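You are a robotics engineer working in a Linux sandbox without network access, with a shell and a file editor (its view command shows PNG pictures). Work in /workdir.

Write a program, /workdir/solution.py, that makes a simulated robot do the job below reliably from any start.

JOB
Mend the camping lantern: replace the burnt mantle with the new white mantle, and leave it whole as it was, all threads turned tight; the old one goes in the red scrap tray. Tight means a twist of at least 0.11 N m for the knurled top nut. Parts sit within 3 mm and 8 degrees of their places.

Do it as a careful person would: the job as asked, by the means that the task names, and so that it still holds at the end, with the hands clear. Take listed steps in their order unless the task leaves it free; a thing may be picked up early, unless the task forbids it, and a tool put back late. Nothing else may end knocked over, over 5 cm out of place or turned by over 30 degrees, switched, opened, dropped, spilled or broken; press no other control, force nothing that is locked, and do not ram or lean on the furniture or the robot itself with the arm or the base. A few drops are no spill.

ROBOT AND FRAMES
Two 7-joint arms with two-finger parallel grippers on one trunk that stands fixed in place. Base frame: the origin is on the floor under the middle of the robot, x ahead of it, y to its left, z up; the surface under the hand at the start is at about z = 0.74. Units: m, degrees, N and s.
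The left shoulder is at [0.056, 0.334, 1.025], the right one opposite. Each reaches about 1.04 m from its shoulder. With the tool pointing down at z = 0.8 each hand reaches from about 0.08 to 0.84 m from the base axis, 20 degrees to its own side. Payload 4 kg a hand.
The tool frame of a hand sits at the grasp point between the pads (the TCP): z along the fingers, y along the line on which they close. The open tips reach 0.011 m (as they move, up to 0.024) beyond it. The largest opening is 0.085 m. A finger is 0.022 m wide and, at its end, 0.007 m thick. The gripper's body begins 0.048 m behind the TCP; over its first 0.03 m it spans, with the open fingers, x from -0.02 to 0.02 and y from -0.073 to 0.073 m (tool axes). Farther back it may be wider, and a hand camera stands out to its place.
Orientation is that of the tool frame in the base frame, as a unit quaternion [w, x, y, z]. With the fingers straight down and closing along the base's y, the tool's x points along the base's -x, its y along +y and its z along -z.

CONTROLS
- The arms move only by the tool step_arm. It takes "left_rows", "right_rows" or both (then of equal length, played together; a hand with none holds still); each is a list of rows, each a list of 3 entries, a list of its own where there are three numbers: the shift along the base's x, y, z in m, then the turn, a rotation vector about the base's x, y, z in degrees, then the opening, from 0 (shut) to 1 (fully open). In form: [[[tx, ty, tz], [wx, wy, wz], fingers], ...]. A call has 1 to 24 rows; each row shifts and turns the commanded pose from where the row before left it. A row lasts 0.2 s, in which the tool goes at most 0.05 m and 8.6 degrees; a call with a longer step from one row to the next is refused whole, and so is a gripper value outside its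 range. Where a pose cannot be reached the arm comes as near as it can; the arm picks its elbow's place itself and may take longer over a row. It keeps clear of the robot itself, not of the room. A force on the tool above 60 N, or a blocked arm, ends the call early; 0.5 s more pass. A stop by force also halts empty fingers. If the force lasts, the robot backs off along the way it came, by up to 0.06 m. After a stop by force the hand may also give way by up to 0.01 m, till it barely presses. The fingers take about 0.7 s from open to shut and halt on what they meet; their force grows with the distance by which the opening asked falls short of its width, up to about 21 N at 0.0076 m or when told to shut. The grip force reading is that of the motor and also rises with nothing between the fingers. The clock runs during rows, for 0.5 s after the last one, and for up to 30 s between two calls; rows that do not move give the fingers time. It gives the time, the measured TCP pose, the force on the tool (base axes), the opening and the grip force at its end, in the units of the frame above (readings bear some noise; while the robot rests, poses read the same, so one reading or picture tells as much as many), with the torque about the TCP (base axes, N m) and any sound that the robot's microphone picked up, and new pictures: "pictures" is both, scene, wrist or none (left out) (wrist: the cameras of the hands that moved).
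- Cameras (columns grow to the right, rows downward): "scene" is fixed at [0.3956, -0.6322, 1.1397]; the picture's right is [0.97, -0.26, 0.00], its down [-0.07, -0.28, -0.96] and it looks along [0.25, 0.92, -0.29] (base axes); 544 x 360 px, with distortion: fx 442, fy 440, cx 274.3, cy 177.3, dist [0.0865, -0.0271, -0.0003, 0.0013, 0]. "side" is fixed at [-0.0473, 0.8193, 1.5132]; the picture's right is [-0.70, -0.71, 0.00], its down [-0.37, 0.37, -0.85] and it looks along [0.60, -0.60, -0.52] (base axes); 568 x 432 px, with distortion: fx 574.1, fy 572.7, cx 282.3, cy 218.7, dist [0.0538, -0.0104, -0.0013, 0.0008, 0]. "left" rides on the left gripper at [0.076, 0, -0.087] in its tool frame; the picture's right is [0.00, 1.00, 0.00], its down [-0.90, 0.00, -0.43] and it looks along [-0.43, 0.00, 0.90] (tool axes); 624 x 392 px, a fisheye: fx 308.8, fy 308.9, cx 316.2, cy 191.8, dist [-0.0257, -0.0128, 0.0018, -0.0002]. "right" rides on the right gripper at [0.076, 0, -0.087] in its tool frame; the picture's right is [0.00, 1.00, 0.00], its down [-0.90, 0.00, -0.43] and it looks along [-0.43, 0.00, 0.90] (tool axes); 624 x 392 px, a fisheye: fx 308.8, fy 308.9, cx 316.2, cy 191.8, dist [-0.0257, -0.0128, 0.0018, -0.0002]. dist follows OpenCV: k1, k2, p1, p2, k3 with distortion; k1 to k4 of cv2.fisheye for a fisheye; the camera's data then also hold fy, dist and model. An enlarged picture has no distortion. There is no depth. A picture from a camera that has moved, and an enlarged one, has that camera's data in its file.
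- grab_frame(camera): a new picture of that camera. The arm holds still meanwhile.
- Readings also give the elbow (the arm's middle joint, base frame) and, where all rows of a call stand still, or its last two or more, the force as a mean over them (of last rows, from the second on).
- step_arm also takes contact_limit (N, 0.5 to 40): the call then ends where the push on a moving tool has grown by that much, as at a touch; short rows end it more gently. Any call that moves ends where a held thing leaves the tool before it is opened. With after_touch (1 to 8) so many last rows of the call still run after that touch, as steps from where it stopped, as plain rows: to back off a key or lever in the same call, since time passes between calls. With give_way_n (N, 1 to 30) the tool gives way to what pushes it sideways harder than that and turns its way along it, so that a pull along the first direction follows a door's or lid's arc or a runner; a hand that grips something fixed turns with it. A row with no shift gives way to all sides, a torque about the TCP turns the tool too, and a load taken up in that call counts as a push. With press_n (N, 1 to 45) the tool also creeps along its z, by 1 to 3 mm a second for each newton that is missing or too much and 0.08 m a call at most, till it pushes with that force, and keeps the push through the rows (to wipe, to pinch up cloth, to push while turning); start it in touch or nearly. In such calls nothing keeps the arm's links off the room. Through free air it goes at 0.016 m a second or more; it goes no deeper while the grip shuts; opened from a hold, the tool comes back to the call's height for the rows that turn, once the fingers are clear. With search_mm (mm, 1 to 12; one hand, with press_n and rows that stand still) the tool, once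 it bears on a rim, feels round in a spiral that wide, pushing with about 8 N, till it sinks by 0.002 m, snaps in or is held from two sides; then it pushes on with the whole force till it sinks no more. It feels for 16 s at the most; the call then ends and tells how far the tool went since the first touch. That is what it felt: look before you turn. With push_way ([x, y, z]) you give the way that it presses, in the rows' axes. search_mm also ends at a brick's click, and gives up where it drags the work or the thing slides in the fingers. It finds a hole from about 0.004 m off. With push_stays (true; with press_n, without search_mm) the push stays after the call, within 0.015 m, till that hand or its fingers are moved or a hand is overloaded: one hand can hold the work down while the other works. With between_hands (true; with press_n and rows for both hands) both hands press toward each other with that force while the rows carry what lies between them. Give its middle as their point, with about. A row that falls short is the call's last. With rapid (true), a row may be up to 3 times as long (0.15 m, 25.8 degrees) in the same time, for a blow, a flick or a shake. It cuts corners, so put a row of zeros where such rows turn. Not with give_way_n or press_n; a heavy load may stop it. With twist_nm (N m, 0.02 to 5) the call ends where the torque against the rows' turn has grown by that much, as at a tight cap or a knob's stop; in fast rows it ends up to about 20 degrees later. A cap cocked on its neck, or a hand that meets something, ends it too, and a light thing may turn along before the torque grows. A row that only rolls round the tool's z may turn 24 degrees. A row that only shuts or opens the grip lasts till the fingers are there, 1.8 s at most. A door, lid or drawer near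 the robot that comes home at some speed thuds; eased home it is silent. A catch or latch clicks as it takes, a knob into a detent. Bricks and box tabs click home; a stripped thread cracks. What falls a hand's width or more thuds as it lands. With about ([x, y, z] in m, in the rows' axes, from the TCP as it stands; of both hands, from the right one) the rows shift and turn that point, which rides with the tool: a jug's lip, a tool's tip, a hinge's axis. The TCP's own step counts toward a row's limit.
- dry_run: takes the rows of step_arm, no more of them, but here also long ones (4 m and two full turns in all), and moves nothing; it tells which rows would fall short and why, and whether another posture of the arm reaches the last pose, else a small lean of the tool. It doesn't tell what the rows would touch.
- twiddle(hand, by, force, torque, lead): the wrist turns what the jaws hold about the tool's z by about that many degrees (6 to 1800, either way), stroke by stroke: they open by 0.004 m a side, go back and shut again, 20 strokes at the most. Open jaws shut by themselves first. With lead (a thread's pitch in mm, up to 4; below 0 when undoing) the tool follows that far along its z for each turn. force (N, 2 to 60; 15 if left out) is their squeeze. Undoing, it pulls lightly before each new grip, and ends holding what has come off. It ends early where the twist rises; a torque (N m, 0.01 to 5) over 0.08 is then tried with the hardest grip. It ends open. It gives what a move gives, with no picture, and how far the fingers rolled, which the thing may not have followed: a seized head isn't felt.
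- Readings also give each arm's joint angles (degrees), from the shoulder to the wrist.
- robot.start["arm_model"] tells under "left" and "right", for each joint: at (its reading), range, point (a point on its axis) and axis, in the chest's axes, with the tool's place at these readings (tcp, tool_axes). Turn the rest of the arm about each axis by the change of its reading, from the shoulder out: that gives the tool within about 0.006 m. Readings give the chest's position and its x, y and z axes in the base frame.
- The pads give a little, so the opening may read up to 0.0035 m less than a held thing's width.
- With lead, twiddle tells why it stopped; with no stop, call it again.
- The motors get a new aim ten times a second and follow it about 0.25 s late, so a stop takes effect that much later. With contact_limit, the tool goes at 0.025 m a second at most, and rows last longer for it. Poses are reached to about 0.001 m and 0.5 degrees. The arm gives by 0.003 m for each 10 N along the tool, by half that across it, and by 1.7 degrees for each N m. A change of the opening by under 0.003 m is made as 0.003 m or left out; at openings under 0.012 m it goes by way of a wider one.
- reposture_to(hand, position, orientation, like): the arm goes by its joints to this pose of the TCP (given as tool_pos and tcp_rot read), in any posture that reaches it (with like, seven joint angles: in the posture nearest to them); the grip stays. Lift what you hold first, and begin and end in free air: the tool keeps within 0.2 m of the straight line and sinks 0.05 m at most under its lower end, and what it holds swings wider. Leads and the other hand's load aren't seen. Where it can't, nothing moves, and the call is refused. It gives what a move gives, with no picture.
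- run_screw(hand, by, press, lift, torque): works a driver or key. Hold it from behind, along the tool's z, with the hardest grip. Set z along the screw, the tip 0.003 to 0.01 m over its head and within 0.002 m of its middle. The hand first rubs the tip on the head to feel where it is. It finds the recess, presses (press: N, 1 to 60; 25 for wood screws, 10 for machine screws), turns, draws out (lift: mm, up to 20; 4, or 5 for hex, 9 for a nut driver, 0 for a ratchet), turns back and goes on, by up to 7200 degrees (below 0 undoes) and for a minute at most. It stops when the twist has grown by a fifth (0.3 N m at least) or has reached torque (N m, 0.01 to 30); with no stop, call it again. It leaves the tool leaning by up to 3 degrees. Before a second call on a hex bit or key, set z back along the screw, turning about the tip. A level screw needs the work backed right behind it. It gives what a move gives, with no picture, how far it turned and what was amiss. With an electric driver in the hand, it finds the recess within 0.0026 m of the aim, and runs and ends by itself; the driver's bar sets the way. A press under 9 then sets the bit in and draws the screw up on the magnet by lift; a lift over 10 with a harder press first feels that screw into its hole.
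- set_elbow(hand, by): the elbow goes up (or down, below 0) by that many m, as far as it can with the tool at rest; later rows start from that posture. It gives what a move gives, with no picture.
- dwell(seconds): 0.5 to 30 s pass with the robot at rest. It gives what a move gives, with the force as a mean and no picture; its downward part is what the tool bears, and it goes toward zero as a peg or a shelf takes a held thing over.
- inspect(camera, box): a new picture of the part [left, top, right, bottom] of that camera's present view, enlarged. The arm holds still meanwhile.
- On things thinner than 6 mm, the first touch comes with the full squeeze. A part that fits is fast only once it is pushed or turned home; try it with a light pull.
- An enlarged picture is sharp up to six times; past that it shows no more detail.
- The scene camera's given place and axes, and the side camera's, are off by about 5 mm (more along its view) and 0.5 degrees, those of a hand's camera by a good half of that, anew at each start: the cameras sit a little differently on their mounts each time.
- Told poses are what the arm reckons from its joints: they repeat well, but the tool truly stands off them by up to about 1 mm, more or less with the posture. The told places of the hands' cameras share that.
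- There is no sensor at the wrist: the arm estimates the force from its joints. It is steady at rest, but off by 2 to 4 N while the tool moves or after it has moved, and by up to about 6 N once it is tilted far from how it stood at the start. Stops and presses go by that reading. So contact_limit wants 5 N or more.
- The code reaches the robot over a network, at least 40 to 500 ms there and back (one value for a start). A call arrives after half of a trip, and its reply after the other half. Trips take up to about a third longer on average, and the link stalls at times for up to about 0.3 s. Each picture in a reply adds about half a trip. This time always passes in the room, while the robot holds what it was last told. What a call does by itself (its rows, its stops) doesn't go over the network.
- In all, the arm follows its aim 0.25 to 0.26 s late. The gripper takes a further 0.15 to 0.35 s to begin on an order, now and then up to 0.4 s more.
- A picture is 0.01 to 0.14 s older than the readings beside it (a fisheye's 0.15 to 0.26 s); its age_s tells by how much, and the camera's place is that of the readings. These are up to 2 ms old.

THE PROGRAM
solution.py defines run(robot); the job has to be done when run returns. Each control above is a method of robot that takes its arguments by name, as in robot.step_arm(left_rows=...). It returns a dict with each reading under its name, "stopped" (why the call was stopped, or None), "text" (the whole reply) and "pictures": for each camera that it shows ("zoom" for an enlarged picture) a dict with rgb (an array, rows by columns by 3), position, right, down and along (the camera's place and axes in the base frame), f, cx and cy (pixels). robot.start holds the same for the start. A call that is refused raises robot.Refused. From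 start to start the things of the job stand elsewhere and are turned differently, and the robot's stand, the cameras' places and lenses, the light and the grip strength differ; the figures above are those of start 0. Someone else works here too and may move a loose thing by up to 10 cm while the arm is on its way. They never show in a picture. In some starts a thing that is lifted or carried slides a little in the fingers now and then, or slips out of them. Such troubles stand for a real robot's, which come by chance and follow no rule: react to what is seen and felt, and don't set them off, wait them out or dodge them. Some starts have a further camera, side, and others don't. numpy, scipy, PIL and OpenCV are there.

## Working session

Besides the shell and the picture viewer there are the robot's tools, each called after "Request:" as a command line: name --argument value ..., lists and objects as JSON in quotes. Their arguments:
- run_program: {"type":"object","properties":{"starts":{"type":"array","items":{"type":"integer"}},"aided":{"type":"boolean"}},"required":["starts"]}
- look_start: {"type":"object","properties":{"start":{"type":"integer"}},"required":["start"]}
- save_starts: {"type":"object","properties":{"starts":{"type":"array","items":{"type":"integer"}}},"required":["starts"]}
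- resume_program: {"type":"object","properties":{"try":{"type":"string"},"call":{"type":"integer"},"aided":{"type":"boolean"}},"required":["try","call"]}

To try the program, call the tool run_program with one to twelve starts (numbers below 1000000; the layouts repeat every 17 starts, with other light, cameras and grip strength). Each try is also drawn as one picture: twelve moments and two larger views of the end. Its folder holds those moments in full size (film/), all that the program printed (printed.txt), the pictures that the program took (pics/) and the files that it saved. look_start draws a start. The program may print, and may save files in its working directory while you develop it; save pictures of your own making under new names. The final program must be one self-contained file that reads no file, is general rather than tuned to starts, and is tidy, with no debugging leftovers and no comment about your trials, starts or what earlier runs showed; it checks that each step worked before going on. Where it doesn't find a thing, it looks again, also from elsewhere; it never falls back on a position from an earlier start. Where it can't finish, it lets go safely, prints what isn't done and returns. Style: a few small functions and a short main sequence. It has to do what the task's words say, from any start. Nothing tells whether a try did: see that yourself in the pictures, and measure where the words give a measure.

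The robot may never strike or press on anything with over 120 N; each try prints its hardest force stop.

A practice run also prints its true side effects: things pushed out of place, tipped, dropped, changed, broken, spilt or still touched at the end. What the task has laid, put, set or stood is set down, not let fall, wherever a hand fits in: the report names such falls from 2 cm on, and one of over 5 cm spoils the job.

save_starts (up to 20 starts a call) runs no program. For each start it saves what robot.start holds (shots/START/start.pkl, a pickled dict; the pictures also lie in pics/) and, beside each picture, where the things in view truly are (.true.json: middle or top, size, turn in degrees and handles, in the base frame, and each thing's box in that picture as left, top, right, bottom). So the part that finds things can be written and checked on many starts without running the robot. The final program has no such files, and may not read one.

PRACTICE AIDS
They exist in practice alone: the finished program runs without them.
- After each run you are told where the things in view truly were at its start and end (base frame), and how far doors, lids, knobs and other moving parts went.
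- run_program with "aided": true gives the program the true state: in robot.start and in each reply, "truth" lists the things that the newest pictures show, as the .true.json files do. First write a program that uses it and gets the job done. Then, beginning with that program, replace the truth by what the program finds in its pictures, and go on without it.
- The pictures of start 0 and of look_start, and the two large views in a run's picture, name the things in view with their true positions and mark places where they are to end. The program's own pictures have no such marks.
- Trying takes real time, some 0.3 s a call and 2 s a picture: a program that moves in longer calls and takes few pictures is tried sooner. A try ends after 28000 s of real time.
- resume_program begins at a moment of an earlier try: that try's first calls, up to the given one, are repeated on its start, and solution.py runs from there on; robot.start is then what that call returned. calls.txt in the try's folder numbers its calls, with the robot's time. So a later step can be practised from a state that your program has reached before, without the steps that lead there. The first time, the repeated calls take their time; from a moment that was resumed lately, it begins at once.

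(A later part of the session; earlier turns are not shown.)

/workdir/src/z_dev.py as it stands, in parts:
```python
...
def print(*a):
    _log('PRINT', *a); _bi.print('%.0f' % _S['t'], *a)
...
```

View /workdir/runs/022_start115/film.png

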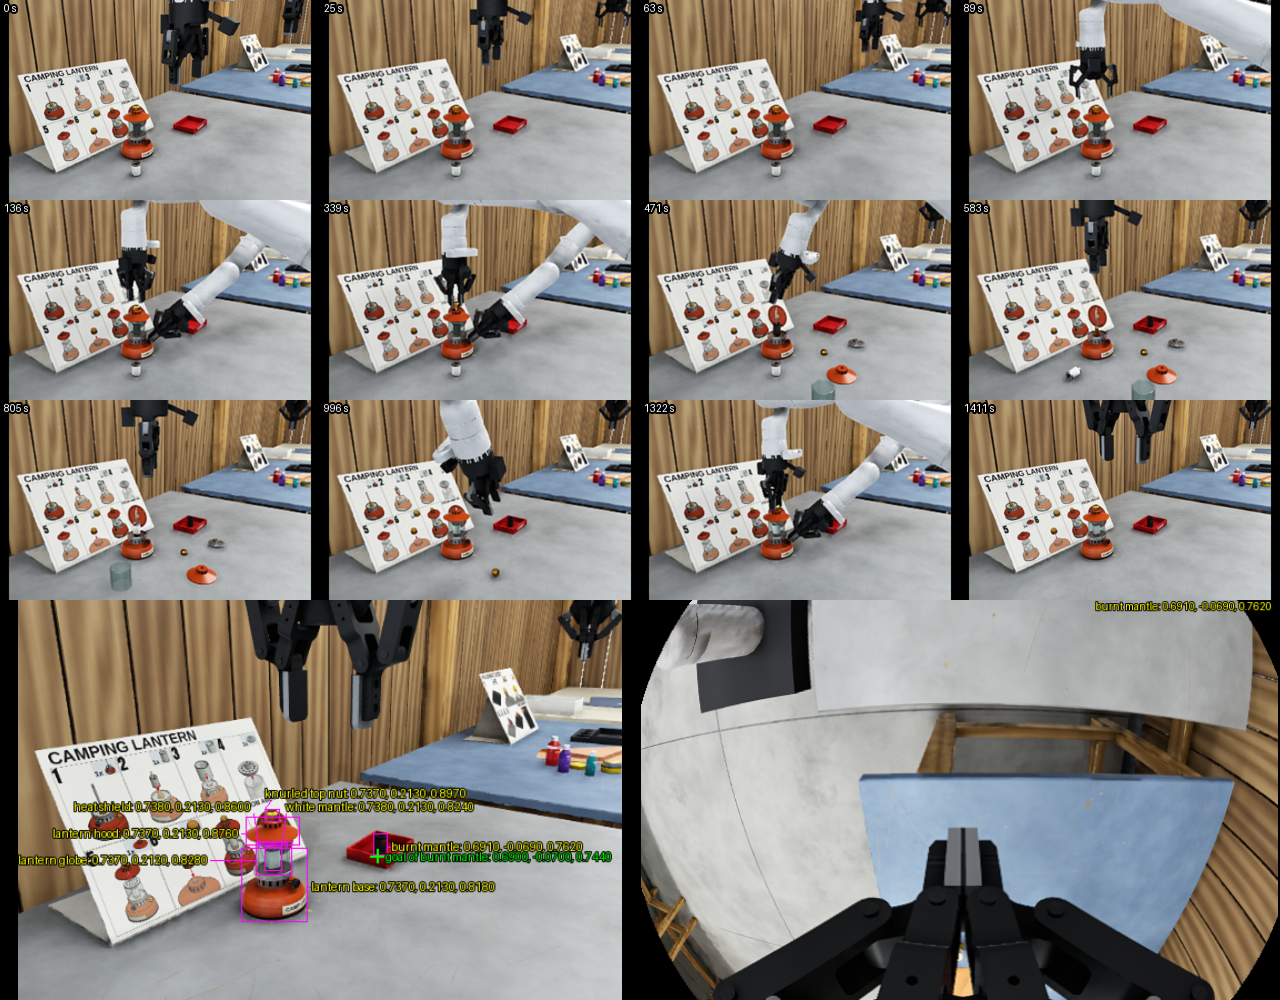

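View /workdir/runs/022_start123/film.png

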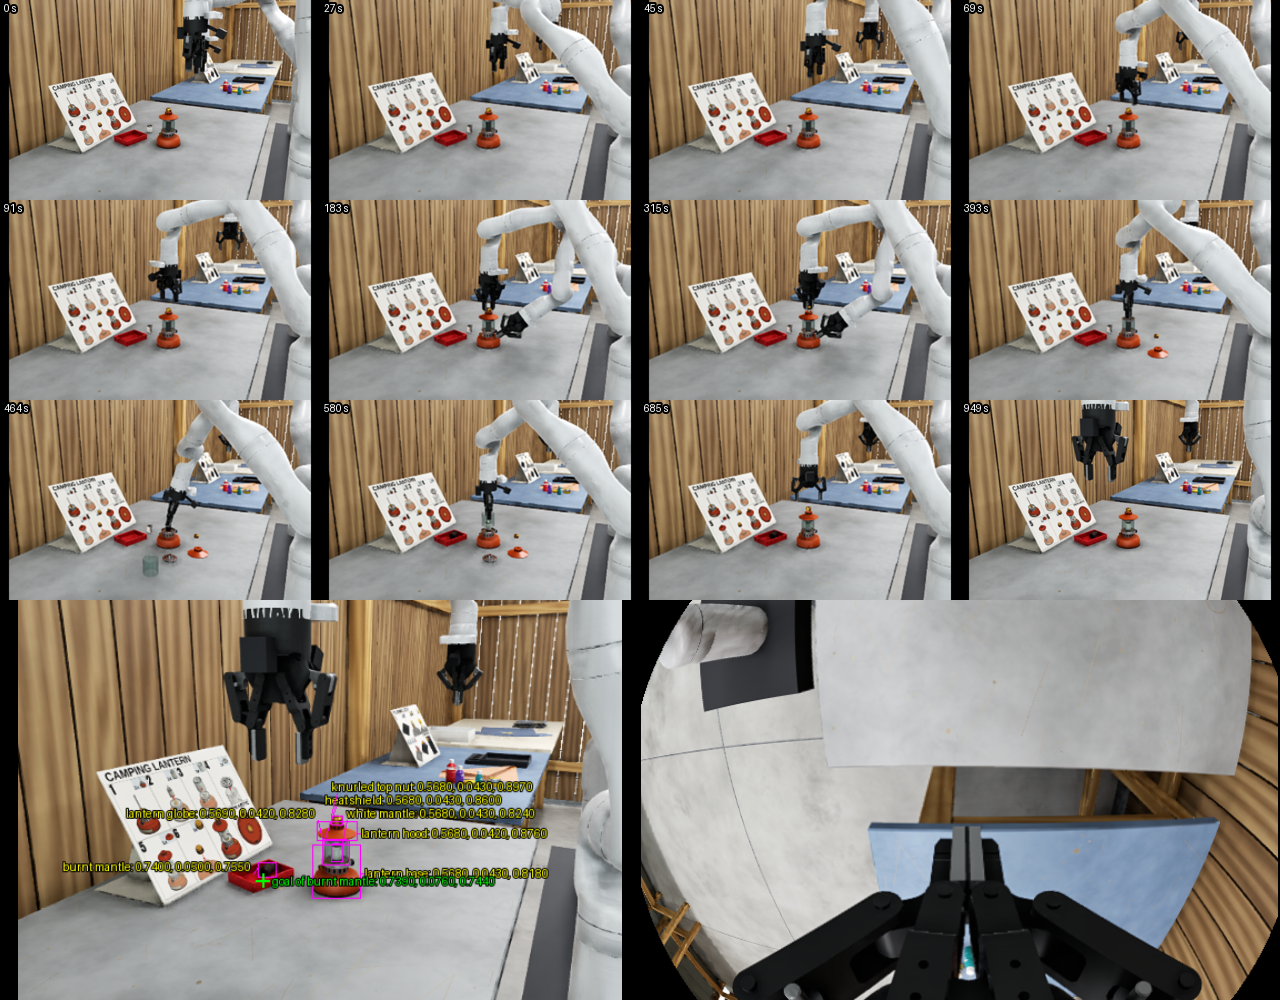

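```bash
cd /workdir && cmp solution.py keep_final_v1.py && ls runs/022_start115 && for s in 114 115 116 117 118 119 120 121 122 123 124 125; do echo "== $s"; grep -i "twiddle" runs/022_start$s/calls.txt | tail -3 | cut -c1-330; done
```

```text
calls.txt
film
film.png
pics
printed.txt
solution.py
== 114
342 909.4 s twiddle
349 985.0 s twiddle
356 1042.6 s twiddle
== 115
536 1250.9 s twiddle
543 1322.0 s twiddle
550 1384.5 s twiddle
== 116
315 740.8 s twiddle
323 816.1 s twiddle
331 873.0 s twiddle
== 117
312 803.7 s twiddle
320 881.3 s twiddle
328 938.8 s twiddle
== 118
359 740.0 s twiddle
366 811.9 s twiddle
373 865.1 s twiddle
== 119
371 857.9 s twiddle
379 933.2 s twiddle
387 990.1 s twiddle
== 120
329 717.0 s twiddle
336 788.7 s twiddle
343 843.1 s twiddle
== 121
302 701.9 s twiddle
310 776.1 s twiddle
318 831.0 s twiddle
== 122
342 699.5 s twiddle
350 774.2 s twiddle
358 829.8 s twiddle
== 123
304 782.3 s twiddle
312 858.6 s twiddle
320 915.6 s twiddle
== 124
309 793.1 s twiddle
317 869.5 s twiddle
325 924.9 s twiddle
== 125
320 779.8 s twiddle
328 856.6 s twiddle
336 913.0 s twiddle
```

```bash
cd /workdir && cat src/z_dev.py && awk '$2>540 && $2<1000' runs/022_start115/calls.txt | tr '\n' ';' | cut -c1-7000; ls runs/022_start115/pics | head -20; ls runs/022_start115/pics | wc -l
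```

```text
# ---- development harness ----
import pickle as _pk, traceback as _tb, builtins as _bi
np.set_printoptions(precision=1, suppress=True, linewidth=200)
_LOG = open('log.txt', 'w'); _T = {}; _S = {'t': 0, 'n': 0}; _REC = []; _J = []
def _log(*a):
    _LOG.write('%4d %6.1f ' % (_S['n'], _S['t']) + ' '.join(str(x) for x in a) + '\n'); _LOG.flush()
def print(*a):
    _log('PRINT', *a); _bi.print('%.0f' % _S['t'], *a)
_KEY = {'lantern': 'hood', 'top nut': 'nut', 'hood': 'hood', 'heat shield': 'shield', 'globe': 'globe', 'burnt mantle': 'burnt', 'white mantle': 'white', 'lantern base': 'base', "globe's ring": 'base', 'scrap tray': 'tray'}
def _tr(name):
    for k, t in _T.items():
        if _KEY[name] in k: return t
def _ts(name):
    t = _tr(name)
    return '' if t is None else 'T(%.0f %.0f %.1f t%d y%d)' % (t['centre'][0] * 1e3, t['centre'][1] * 1e3, t['foot_top_z'][0] * 1e3, t['tilt'], t['yaw'])
class _Robot:
    def __init__(s, r): s._r = r; s.start = r.start; s.Refused = r.Refused; s._up(r.start)
    def _up(s, r):
        _S['t'] = r.get('time', _S['t'])
        for t in r.get('truth') or []:
            if 'centre' in t: _T[t['name']] = t
    def __getattr__(s, n):
        f = getattr(s._r, n)
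        def g(**k):
            _S['n'] += 1
            r = f(**k); s._up(r)
            extra = [l for l in r['text'].split('\n') if any(w in l for w in ('thud', 'crack', 'click', 'out of reach', 'fell short', 'itself'))]
            h = 'left' if 'left_rows' in k or k.get('hand') == 'left' else 'right'
            j = np.array(r.get(h + '_joint angles', [0] * 7)); rg = np.array(s.start['arm_model'][h]['range'])
            if n != 'inspect': _J.append((_S['n'], _S['t'], _S.get('ctx'), n, h, j, r[h + '_tool_pos'], r[h + '_tcp_rot'], r[h + '_ft_force'], r[h + '_grip_width'], np.sum([x[0] for x in k.get(h + '_rows', [[[0, 0, 0]]])], axis=0), r.get('stopped')))
            if n in ('step_arm', 'twiddle') and ((j < rg[:, 0] + 4) | (j > rg[:, 1] - 4)).any(): _log('  joints', h, j, np.array(r[h + '_tool_pos']) * 1e3)
            if n == 'twiddle': _log('TWIDDLE', k, np.array(r[h + '_tool_pos']) * 1e3, r[h + '_ft_force'], [l for l in r['text'].split('\n') if not l.startswith(('left_', 'right_', 'chest', 'time', 'truth'))], _ts('top nut'), _ts('lantern base'))
            elif r.get('stopped') or extra: _log('  stop', h, np.array(r[h + '_tool_pos']) * 1e3, r[h + '_ft_force'], (r.get('stopped') or '')[:50], [e[:160] for e in extra] or '')
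            return r
        return g
_scan0 = scan
def scan(view, part, guess, span):
    f, sc = _scan0(view, part, guess, span); _S['sc'] = sc; return f, sc
_lying0 = scan_lying
def scan_lying(*a):
    o = _lying0(*a); _S['sc'] = o[1]; return o
def _wrap_spot(cls):
    f0 = cls.spot
    def spot(self, view, guess, span, **k):
        _S['sc'] = 0; f = f0(self, view, guess, span, **k); t = _tr(self.name)
        e = '' if f is None or t is None else 'err %s' % ((f[:2] - t['centre'][:2]) * 1e3)
        if (f is not None or span < 0.1 or _S['sc'] > 0.35) and _S.get('ctx') != 'calibrate ':
            _log('  spot', self.name, 'span %.0f sc %.2f' % (span * 1e3, _S['sc']), None if f is None else f * 1e3, '' if f is None else 'd %s' % ((f - guess)[:2] * 1e3), e, _ts(self.name), getattr(self, 'axis', ''))
        return f
    cls.spot = spot
_wrap_spot(Part); _wrap_spot(Tray); _wrap_spot(Lantern); _wrap_spot(Stray)
_v0 = View.__init__
def _v(self, picture, tool_pos, tool_rot, gap, mount, hidden=()):
    _v0(self, picture, tool_pos, tool_rot, gap, mount, hidden)
    _REC.append(dict(n=_S['n'], jpg=cv2.imencode('.jpg', picture['rgb'], [1, 95])[1], f=picture['f'], cx=picture['cx'], cy=picture['cy'], pos=tool_pos, quat=tool_rot.as_quat(), gap=gap, mount=mount.copy(), truth=dict(_T), ctx=_S.get('ctx')))
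View.__init__ = _v
def _trace(name):
    f0 = globals()[name]
    def f(*a, **k):
        d = name + ' ' + ' '.join(x.name for x in a if isinstance(x, (Part, Tray, Lantern, Stray))); _S['ctx'] = d
        if name in _PRE: _log(d)
        r = f0(*a, **k)
        if name == 'choose_turn': _log('  turn', np.round(r.as_euler('ZYZ', degrees=True)) if abs(r.as_matrix()[2, 2]) < .999 else 'yaw %.0f' % np.degrees(bearing(r.apply([-1, 0, 0]))))
        if name == 'knob_bearing': _log('  knob %.0f' % np.degrees(wrap(r)), 'true %s' % (_tr('lantern base') and np.degrees(wrap(np.radians(_tr('lantern base')['yaw'] - 90))).round()))
        if name == 'calibrate': _log('  mount', (r[0] - a[2])[:3] * 1e3, np.degrees((r[0] - a[2])[3:]).round(2), r[1] * 1e3, _ts('hood'))
        if name == 'measure_nut': _log('  nut', NUT.foot * 1e3, _ts('top nut'))
        if name in ('note_hold', 'check_hold'): _log('  ' + name, a[0].hang * 1e3, 'w %.1f' % (a[0].width * 1e3))
        return r
    globals()[name] = f
_PRE = ('search', 'take', 'mount', 'set_down', 'let_go', 'hold_tank', 'leave_tank', 'find_again', 'learn_camera', 'scrap', 'find_lantern', 'pinch_stray', 'shift_stray', 'roll_stray')
for _n in _PRE + ('choose_turn', 'knob_bearing', 'calibrate', 'measure_nut', 'note_hold', 'check_hold'): _trace(_n)
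_run0 = run
def run(robot):
    try: _run0(_Robot(robot))
    except Exception:
        _log(_tb.format_exc()); _bi.print(_tb.format_exc()[-400:])
    _log('END', *[_KEY[n] + _ts(n) for n in _KEY if 'ring' not in n and n != 'lantern'])
    _pk.dump(_REC, open('rec.pkl', 'wb')); _pk.dump(_J, open('moves.pkl', 'wb'))
221 545.5 s step_arm;222 545.6 s inspect;223 547.9 s step_arm;224 552.6 s step_arm;225 554.3 s step_arm;226 557.9 s step_arm;227 559.5 s step_arm;228 562.3 s step_arm;229 564.3 s step_arm;230 566.7 s step_arm;231 570.9 s step_arm;232 572.5 s step_arm;233 574.3 s step_arm;234 576.1 s step_arm;235 578.1 s step_arm;236 583.4 s step_arm;237 583.5 s inspect;238 593.0 s step_arm;239 593.2 s inspect;240 595.0 s step_arm;241 600.4 s step_arm;242 603.7 s step_arm;243 604.7 s step_arm;244 606.3 s step_arm;245 609.9 s step_arm;246 611.7 s step_arm;247 613.6 s step_arm;248 618.0 s step_arm;249 619.6 s step_arm;250 621.5 s step_arm;251 624.2 s step_arm;252 625.4 s reposture_to;253 626.2 s step_arm;254 627.1 s reposture_to;255 629.6 s step_arm;256 633.2 s step_arm;257 633.3 s inspect;258 633.7 s inspect;259 635.0 s step_arm;260 637.3 s step_arm;261 637.4 s inspect;262 647.1 s step_arm;263 647.2 s inspect;264 649.3 s step_arm;265 651.1 s step_arm;266 652.8 s step_arm;267 652.9 s inspect;268 654.0 s step_arm;269 656.0 s step_arm;270 656.1 s inspect;271 658.1 s step_arm;272 658.2 s inspect;273 660.9 s step_arm;274 663.1 s step_arm;275 663.2 s inspect;276 663.4 s inspect;277 664.7 s step_arm;278 670.1 s step_arm;279 671.5 s step_arm;280 674.3 s step_arm;281 676.1 s step_arm;282 678.1 s step_arm;283 678.3 s inspect;284 680.2 s step_arm;285 682.8 s step_arm;286 684.2 s step_arm;287 684.4 s inspect;288 685.5 s step_arm;289 687.9 s step_arm;290 688.0 s inspect;291 690.2 s step_arm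;292 690.4 s inspect;293 692.4 s step_arm;294 694.5 s step_arm;295 695.3 s step_arm;296 697.7 s step_arm;297 698.7 s reposture_to;298 699.5 s step_arm;299 700.4 s reposture_to;300 702.0 s step_arm;301 705.7 s step_arm;302 705.8 s inspect;303 706.1 s inspect;304 707.5 s step_arm;305 710.8 s step_arm;306 710.9 s inspect;307 719.8 s step_arm;308 719.9 s inspect;309 721.9 s step_arm;310 724.5 s step_arm;311 726.0 s step_arm;312 729.6 s step_arm;313 731.4 s step_arm;314 734.2 s step_arm;315 737.2 s step_arm;316 739.7 s step_arm;317 743.7 s step_arm;318 745.3 s step_arm;319 747.1 s step_arm;320 748.7 s step_arm;321 750.5 s step_arm;322 752.9 s step_arm;323 753.0 s inspect;324 763.0 s step_arm;325 763.1 s inspect;326 765.0 s step_arm;327 770.5 s step_arm;328 773.9 s step_arm;329 775.5 s step_arm;330 779.1 s step_arm;331 780.9 s step_arm;332 782.7 s step_arm;333 788.4 s step_arm;334 789.6 s step_arm;335 793.9 s step_arm;336 795.5 s step_arm;337 797.3 s step_arm;338 799.0 s step_arm;339 801.0 s step_arm;340 804.6 s step_arm;341 804.7 s inspect;342 814.8 s step_arm;343 815.0 s inspect;344 817.0 s step_arm;345 818.9 s step_arm;346 820.4 s step_arm;347 820.5 s inspect;348 821.7 s step_arm;349 824.1 s step_arm;350 824.3 s inspect;351 826.3 s step_arm;352 826.4 s inspect;353 829.1 s step_arm;354 831.9 s step_arm;355 832.1 s inspect;356 832.3 s inspect;357 833.6 s step_arm;358 839.0 s step_arm;359 840.8 s step_arm;360 843.5 s step_arm;361 845.3 s step_arm;362 847.4 s step_arm;363 847.5 s inspect;364 849.5 s step_arm;365 851.9 s step_arm;366 853.5 s step_arm;367 853.6 s inspect;368 854.8 s step_arm;369 856.6 s step_arm;370 856.7 s inspect;371 858.6 s step_arm;372 858.8 s inspect;373 861.5 s step_arm;374 865.1 s step_arm;375 865.2 s inspect;376 865.4 s inspect;377 866.8 s step_arm;378 870.0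 s step_arm;379 872.5 s step_arm;380 874.8 s step_arm;381 876.4 s step_arm;382 877.4 s step_arm;383 877.5 s inspect;384 879.2 s step_arm;385 881.6 s step_arm;386 883.3 s step_arm;387 883.4 s inspect;388 884.6 s step_arm;389 886.4 s step_arm;390 886.5 s inspect;391 888.5 s step_arm;392 888.6 s inspect;393 891.3 s step_arm;394 894.5 s step_arm;395 894.6 s inspect;396 894.9 s inspect;397 896.2 s step_arm;398 898.4 s step_arm;399 900.8 s step_arm;400 902.9 s step_arm;401 904.3 s step_arm;402 905.3 s step_arm;403 905.4 s inspect;404 907.0 s step_arm;405 908.9 s step_arm;406 910.5 s step_arm;407 910.6 s inspect;408 911.8 s step_arm;409 913.8 s step_arm;410 913.9 s inspect;411 915.8 s step_arm;412 916.0 s inspect;413 918.4 s step_arm;414 920.0 s step_arm;415 922.8 s step_arm;416 924.0 s reposture_to;417 924.8 s step_arm;418 925.7 s reposture_to;419 927.9 s step_arm;420 931.6 s step_arm;421 931.7 s inspect;422 932.0 s inspect;423 933.3 s step_arm;424 935.8 s step_arm;425 935.9 s inspect;426 944.5 s step_arm;427 944.6 s inspect;428 946.9 s step_arm;429 950.3 s step_arm;430 951.9 s step_arm;431 955.8 s step_arm;432 957.4 s step_arm;433 960.0 s step_arm;434 963.6 s step_arm;435 966.0 s step_arm;436 970.0 s step_arm;437 971.6 s step_arm;438 973.5 s step_arm;439 975.3 s step_arm;440 977.3 s step_arm;441 979.1 s step_arm;442 979.2 s inspect;443 987.8 s step_arm;444 987.9 s inspect;445 990.2 s step_arm;446 995.6 s step_arm;447 999.0 s step_arm;
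000_left.json
000_left.png
000_right.json
000_right.png
000_scene.json
000_scene.png
000_side.json
000_side.png
011_zoom.json
011_zoom.png
012_zoom.json
012_zoom.png
013_zoom.json
013_zoom.png
015_zoom.json
015_zoom.png
018_zoom.json
018_zoom.png
019_zoom.json
019_zoom.png
302
```

```bash
cd /workdir && ls; cat shots/0/pics/*scene*.true.json 2>/dev/null | head -80
```

```text
D.pkl
cal2.py
cal3.py
cal4.py
core.py
dims.py
e1.py
e2.py
e_drop.py
ed.py
gen.py
keep_final_v1.py
kin.py
lib0.py
mk.sh
mont.py
mv.py
pics
prof.py
rec.py
runs
rz.py
rz2.py
shots
showrec.py
solution.py
src
start0
t1.py
t10.py
t11.py
t12.py
t13.py
t14.py
t2.py
t3.py
t4.py
t5.py
t6.py
t7.py
t8.py
t9.py
tt.py
v
vis.py
{"time_s": 0.0, "things": [{"name": "lantern base", "centre": [0.604, 0.16, 0.818], "size": [0.104, 0.104, 0.156], "yaw": -125.0, "tilt": 0, "foot_top_z": [0.74, 0.895], "box": [247, 204, 298, 262]}, {"name": "white mantle", "centre": [0.527, -0.077, 0.758], "size": [0.025, 0.025, 0.036], "yaw": 105.0, "tilt": 0, "foot_top_z": [0.74, 0.776], "box": [255, 298, 272, 328]}, {"name": "lantern globe", "centre": [0.604, 0.16, 0.828], "size": [0.056, 0.056, 0.056], "yaw": -125.0, "tilt": 0, "foot_top_z": [0.8, 0.856], "box": [259, 199, 287, 226]}, {"name": "heat shield", "centre": [0.604, 0.16, 0.86], "size": [0.057, 0.057, 0.021], "yaw": -125.0, "tilt": 0, "foot_top_z": [0.85, 0.871], "box": [260, 199, 285, 204]}, {"name": "lantern hood", "centre": [0.604, 0.16, 0.876], "size": [0.084, 0.084, 0.025], "yaw": -125.0, "tilt": 0, "foot_top_z": [0.864, 0.889], "box": [251, 180, 294, 200]}, {"name": "knurled top nut", "centre": [0.604, 0.16, 0.897], "size": [0.022, 0.022, 0.016], "yaw": -125.0, "tilt": 0, "foot_top_z": [0.889, 0.905], "box": [267, 173, 278, 183]}, {"name": "burnt mantle", "centre": [0.604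, 0.16, 0.824], "size": [0.025, 0.025, 0.036], "yaw": -125.0, "tilt": 0, "foot_top_z": [0.806, 0.842], "box": [267, 203, 279, 223]}, {"name": "red scrap tray", "top": [0.69, -0.07, 0.744], "size": [0.11, 0.08], "yaw": -90.0}, {"name": "red scrap tray", "centre": [0.69, -0.07, 0.752], "size": [0.12, 0.09, 0.024], "yaw": -90.0, "tilt": 0, "foot_top_z": [0.74, 0.764], "box": [321, 271, 407, 333]}]}
```

```bash
cd /workdir && python - <<'E'
from PIL import Image, ImageDraw
import glob,os
d='runs/022_start115/pics/'
ns=[222,237,239,263,267,270,272,283,287,290,292,306,308,323,325,341,343,347,350,352]
W=Image.new('RGB',(5*320,4*320))
for i,n in enumerate(ns):
    f=d+'%03d_zoom.png'%n
    if not os.path.exists(f): print('no',n); continue
    im=Image.open(f).convert('RGB').resize((320,320)); ImageDraw.Draw(im).text((3,3),str(n),fill=(255,255,0)); W.paste(im,(i%5*320,i//5*320))
W.save('v/m115.png')
E
grep -h "^ *[0-9]* *[0-9.]* END" runs/01[6-9]*/log.txt runs/02[01]*/log.txt | grep -E "t1[0-9][0-9]" | cut -c1-330
```

```text
no 222
no 239
no 263
no 267
no 270
no 272
no 283
no 287
no 290
no 325
no 341
no 347
no 350
no 352
 377  732.7 END nutT(675 174 895.0 t0 y-65) hoodT(675 174 864.0 t0 y-107) shieldT(675 174 850.0 t0 y-97) globeT(675 173 800.0 t180 y162) burntT(647 3 744.0 t0 y-98) whiteT(676 174 806.0 t0 y-6) baseT(675 174 740.0 t0 y-106) trayT(645 4 740.0 t0 y3)
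```

View /workdir/v/m115.png

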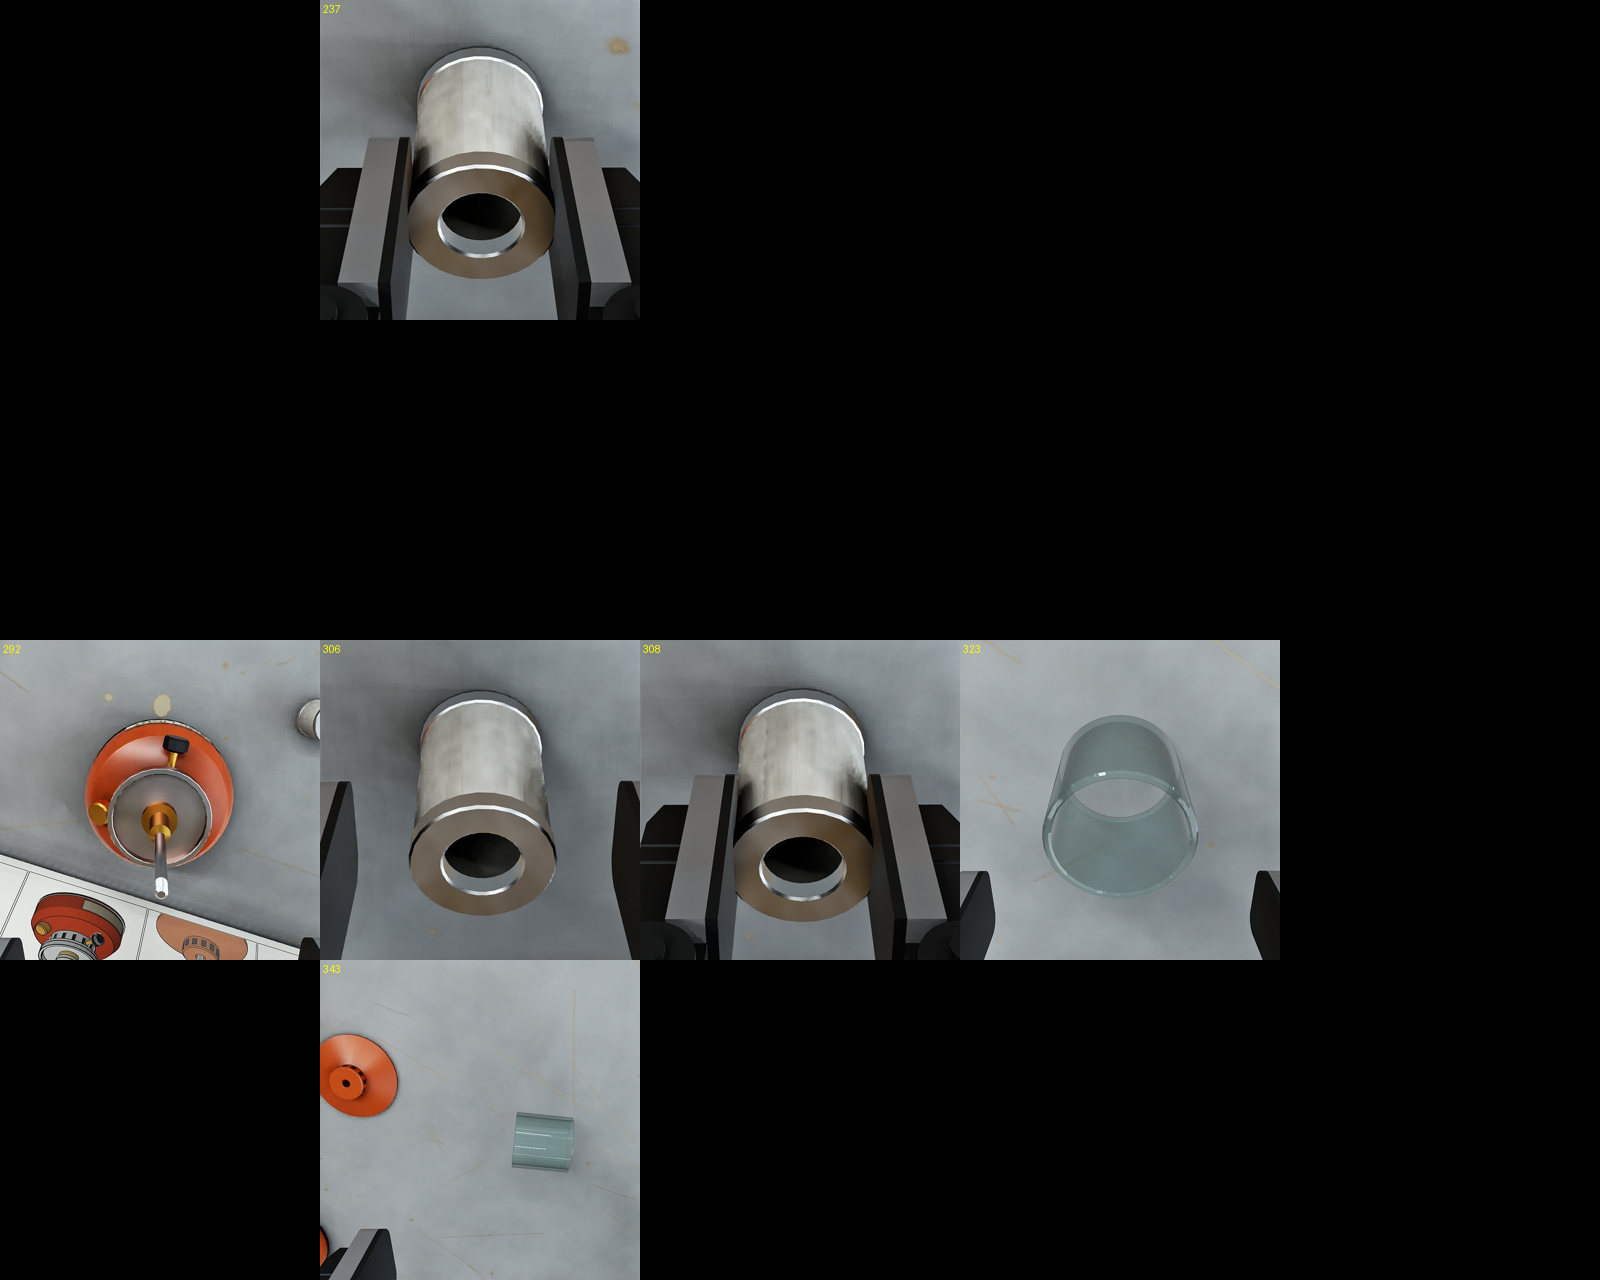

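```bash
cd /workdir && python - <<'E'
from PIL import Image, ImageDraw
import glob,os
d='runs/022_start115/pics/'
fs=sorted(glob.glob(d+'*_zoom.png'))
fs=[f for f in fs if 233<=int(os.path.basename(f)[:3])<=312]
print(len(fs))
W=Image.new('RGB',(6*260,((len(fs)+5)//6)*260))
for i,f in enumerate(fs):
    im=Image.open(f).convert('RGB').resize((260,260)); ImageDraw.Draw(im).text((3,3),os.path.basename(f)[:3],fill=(255,255,0)); W.paste(im,(i%6*260,i//6*260))
W.save('v/m115.png')
E
```

```text
17
```

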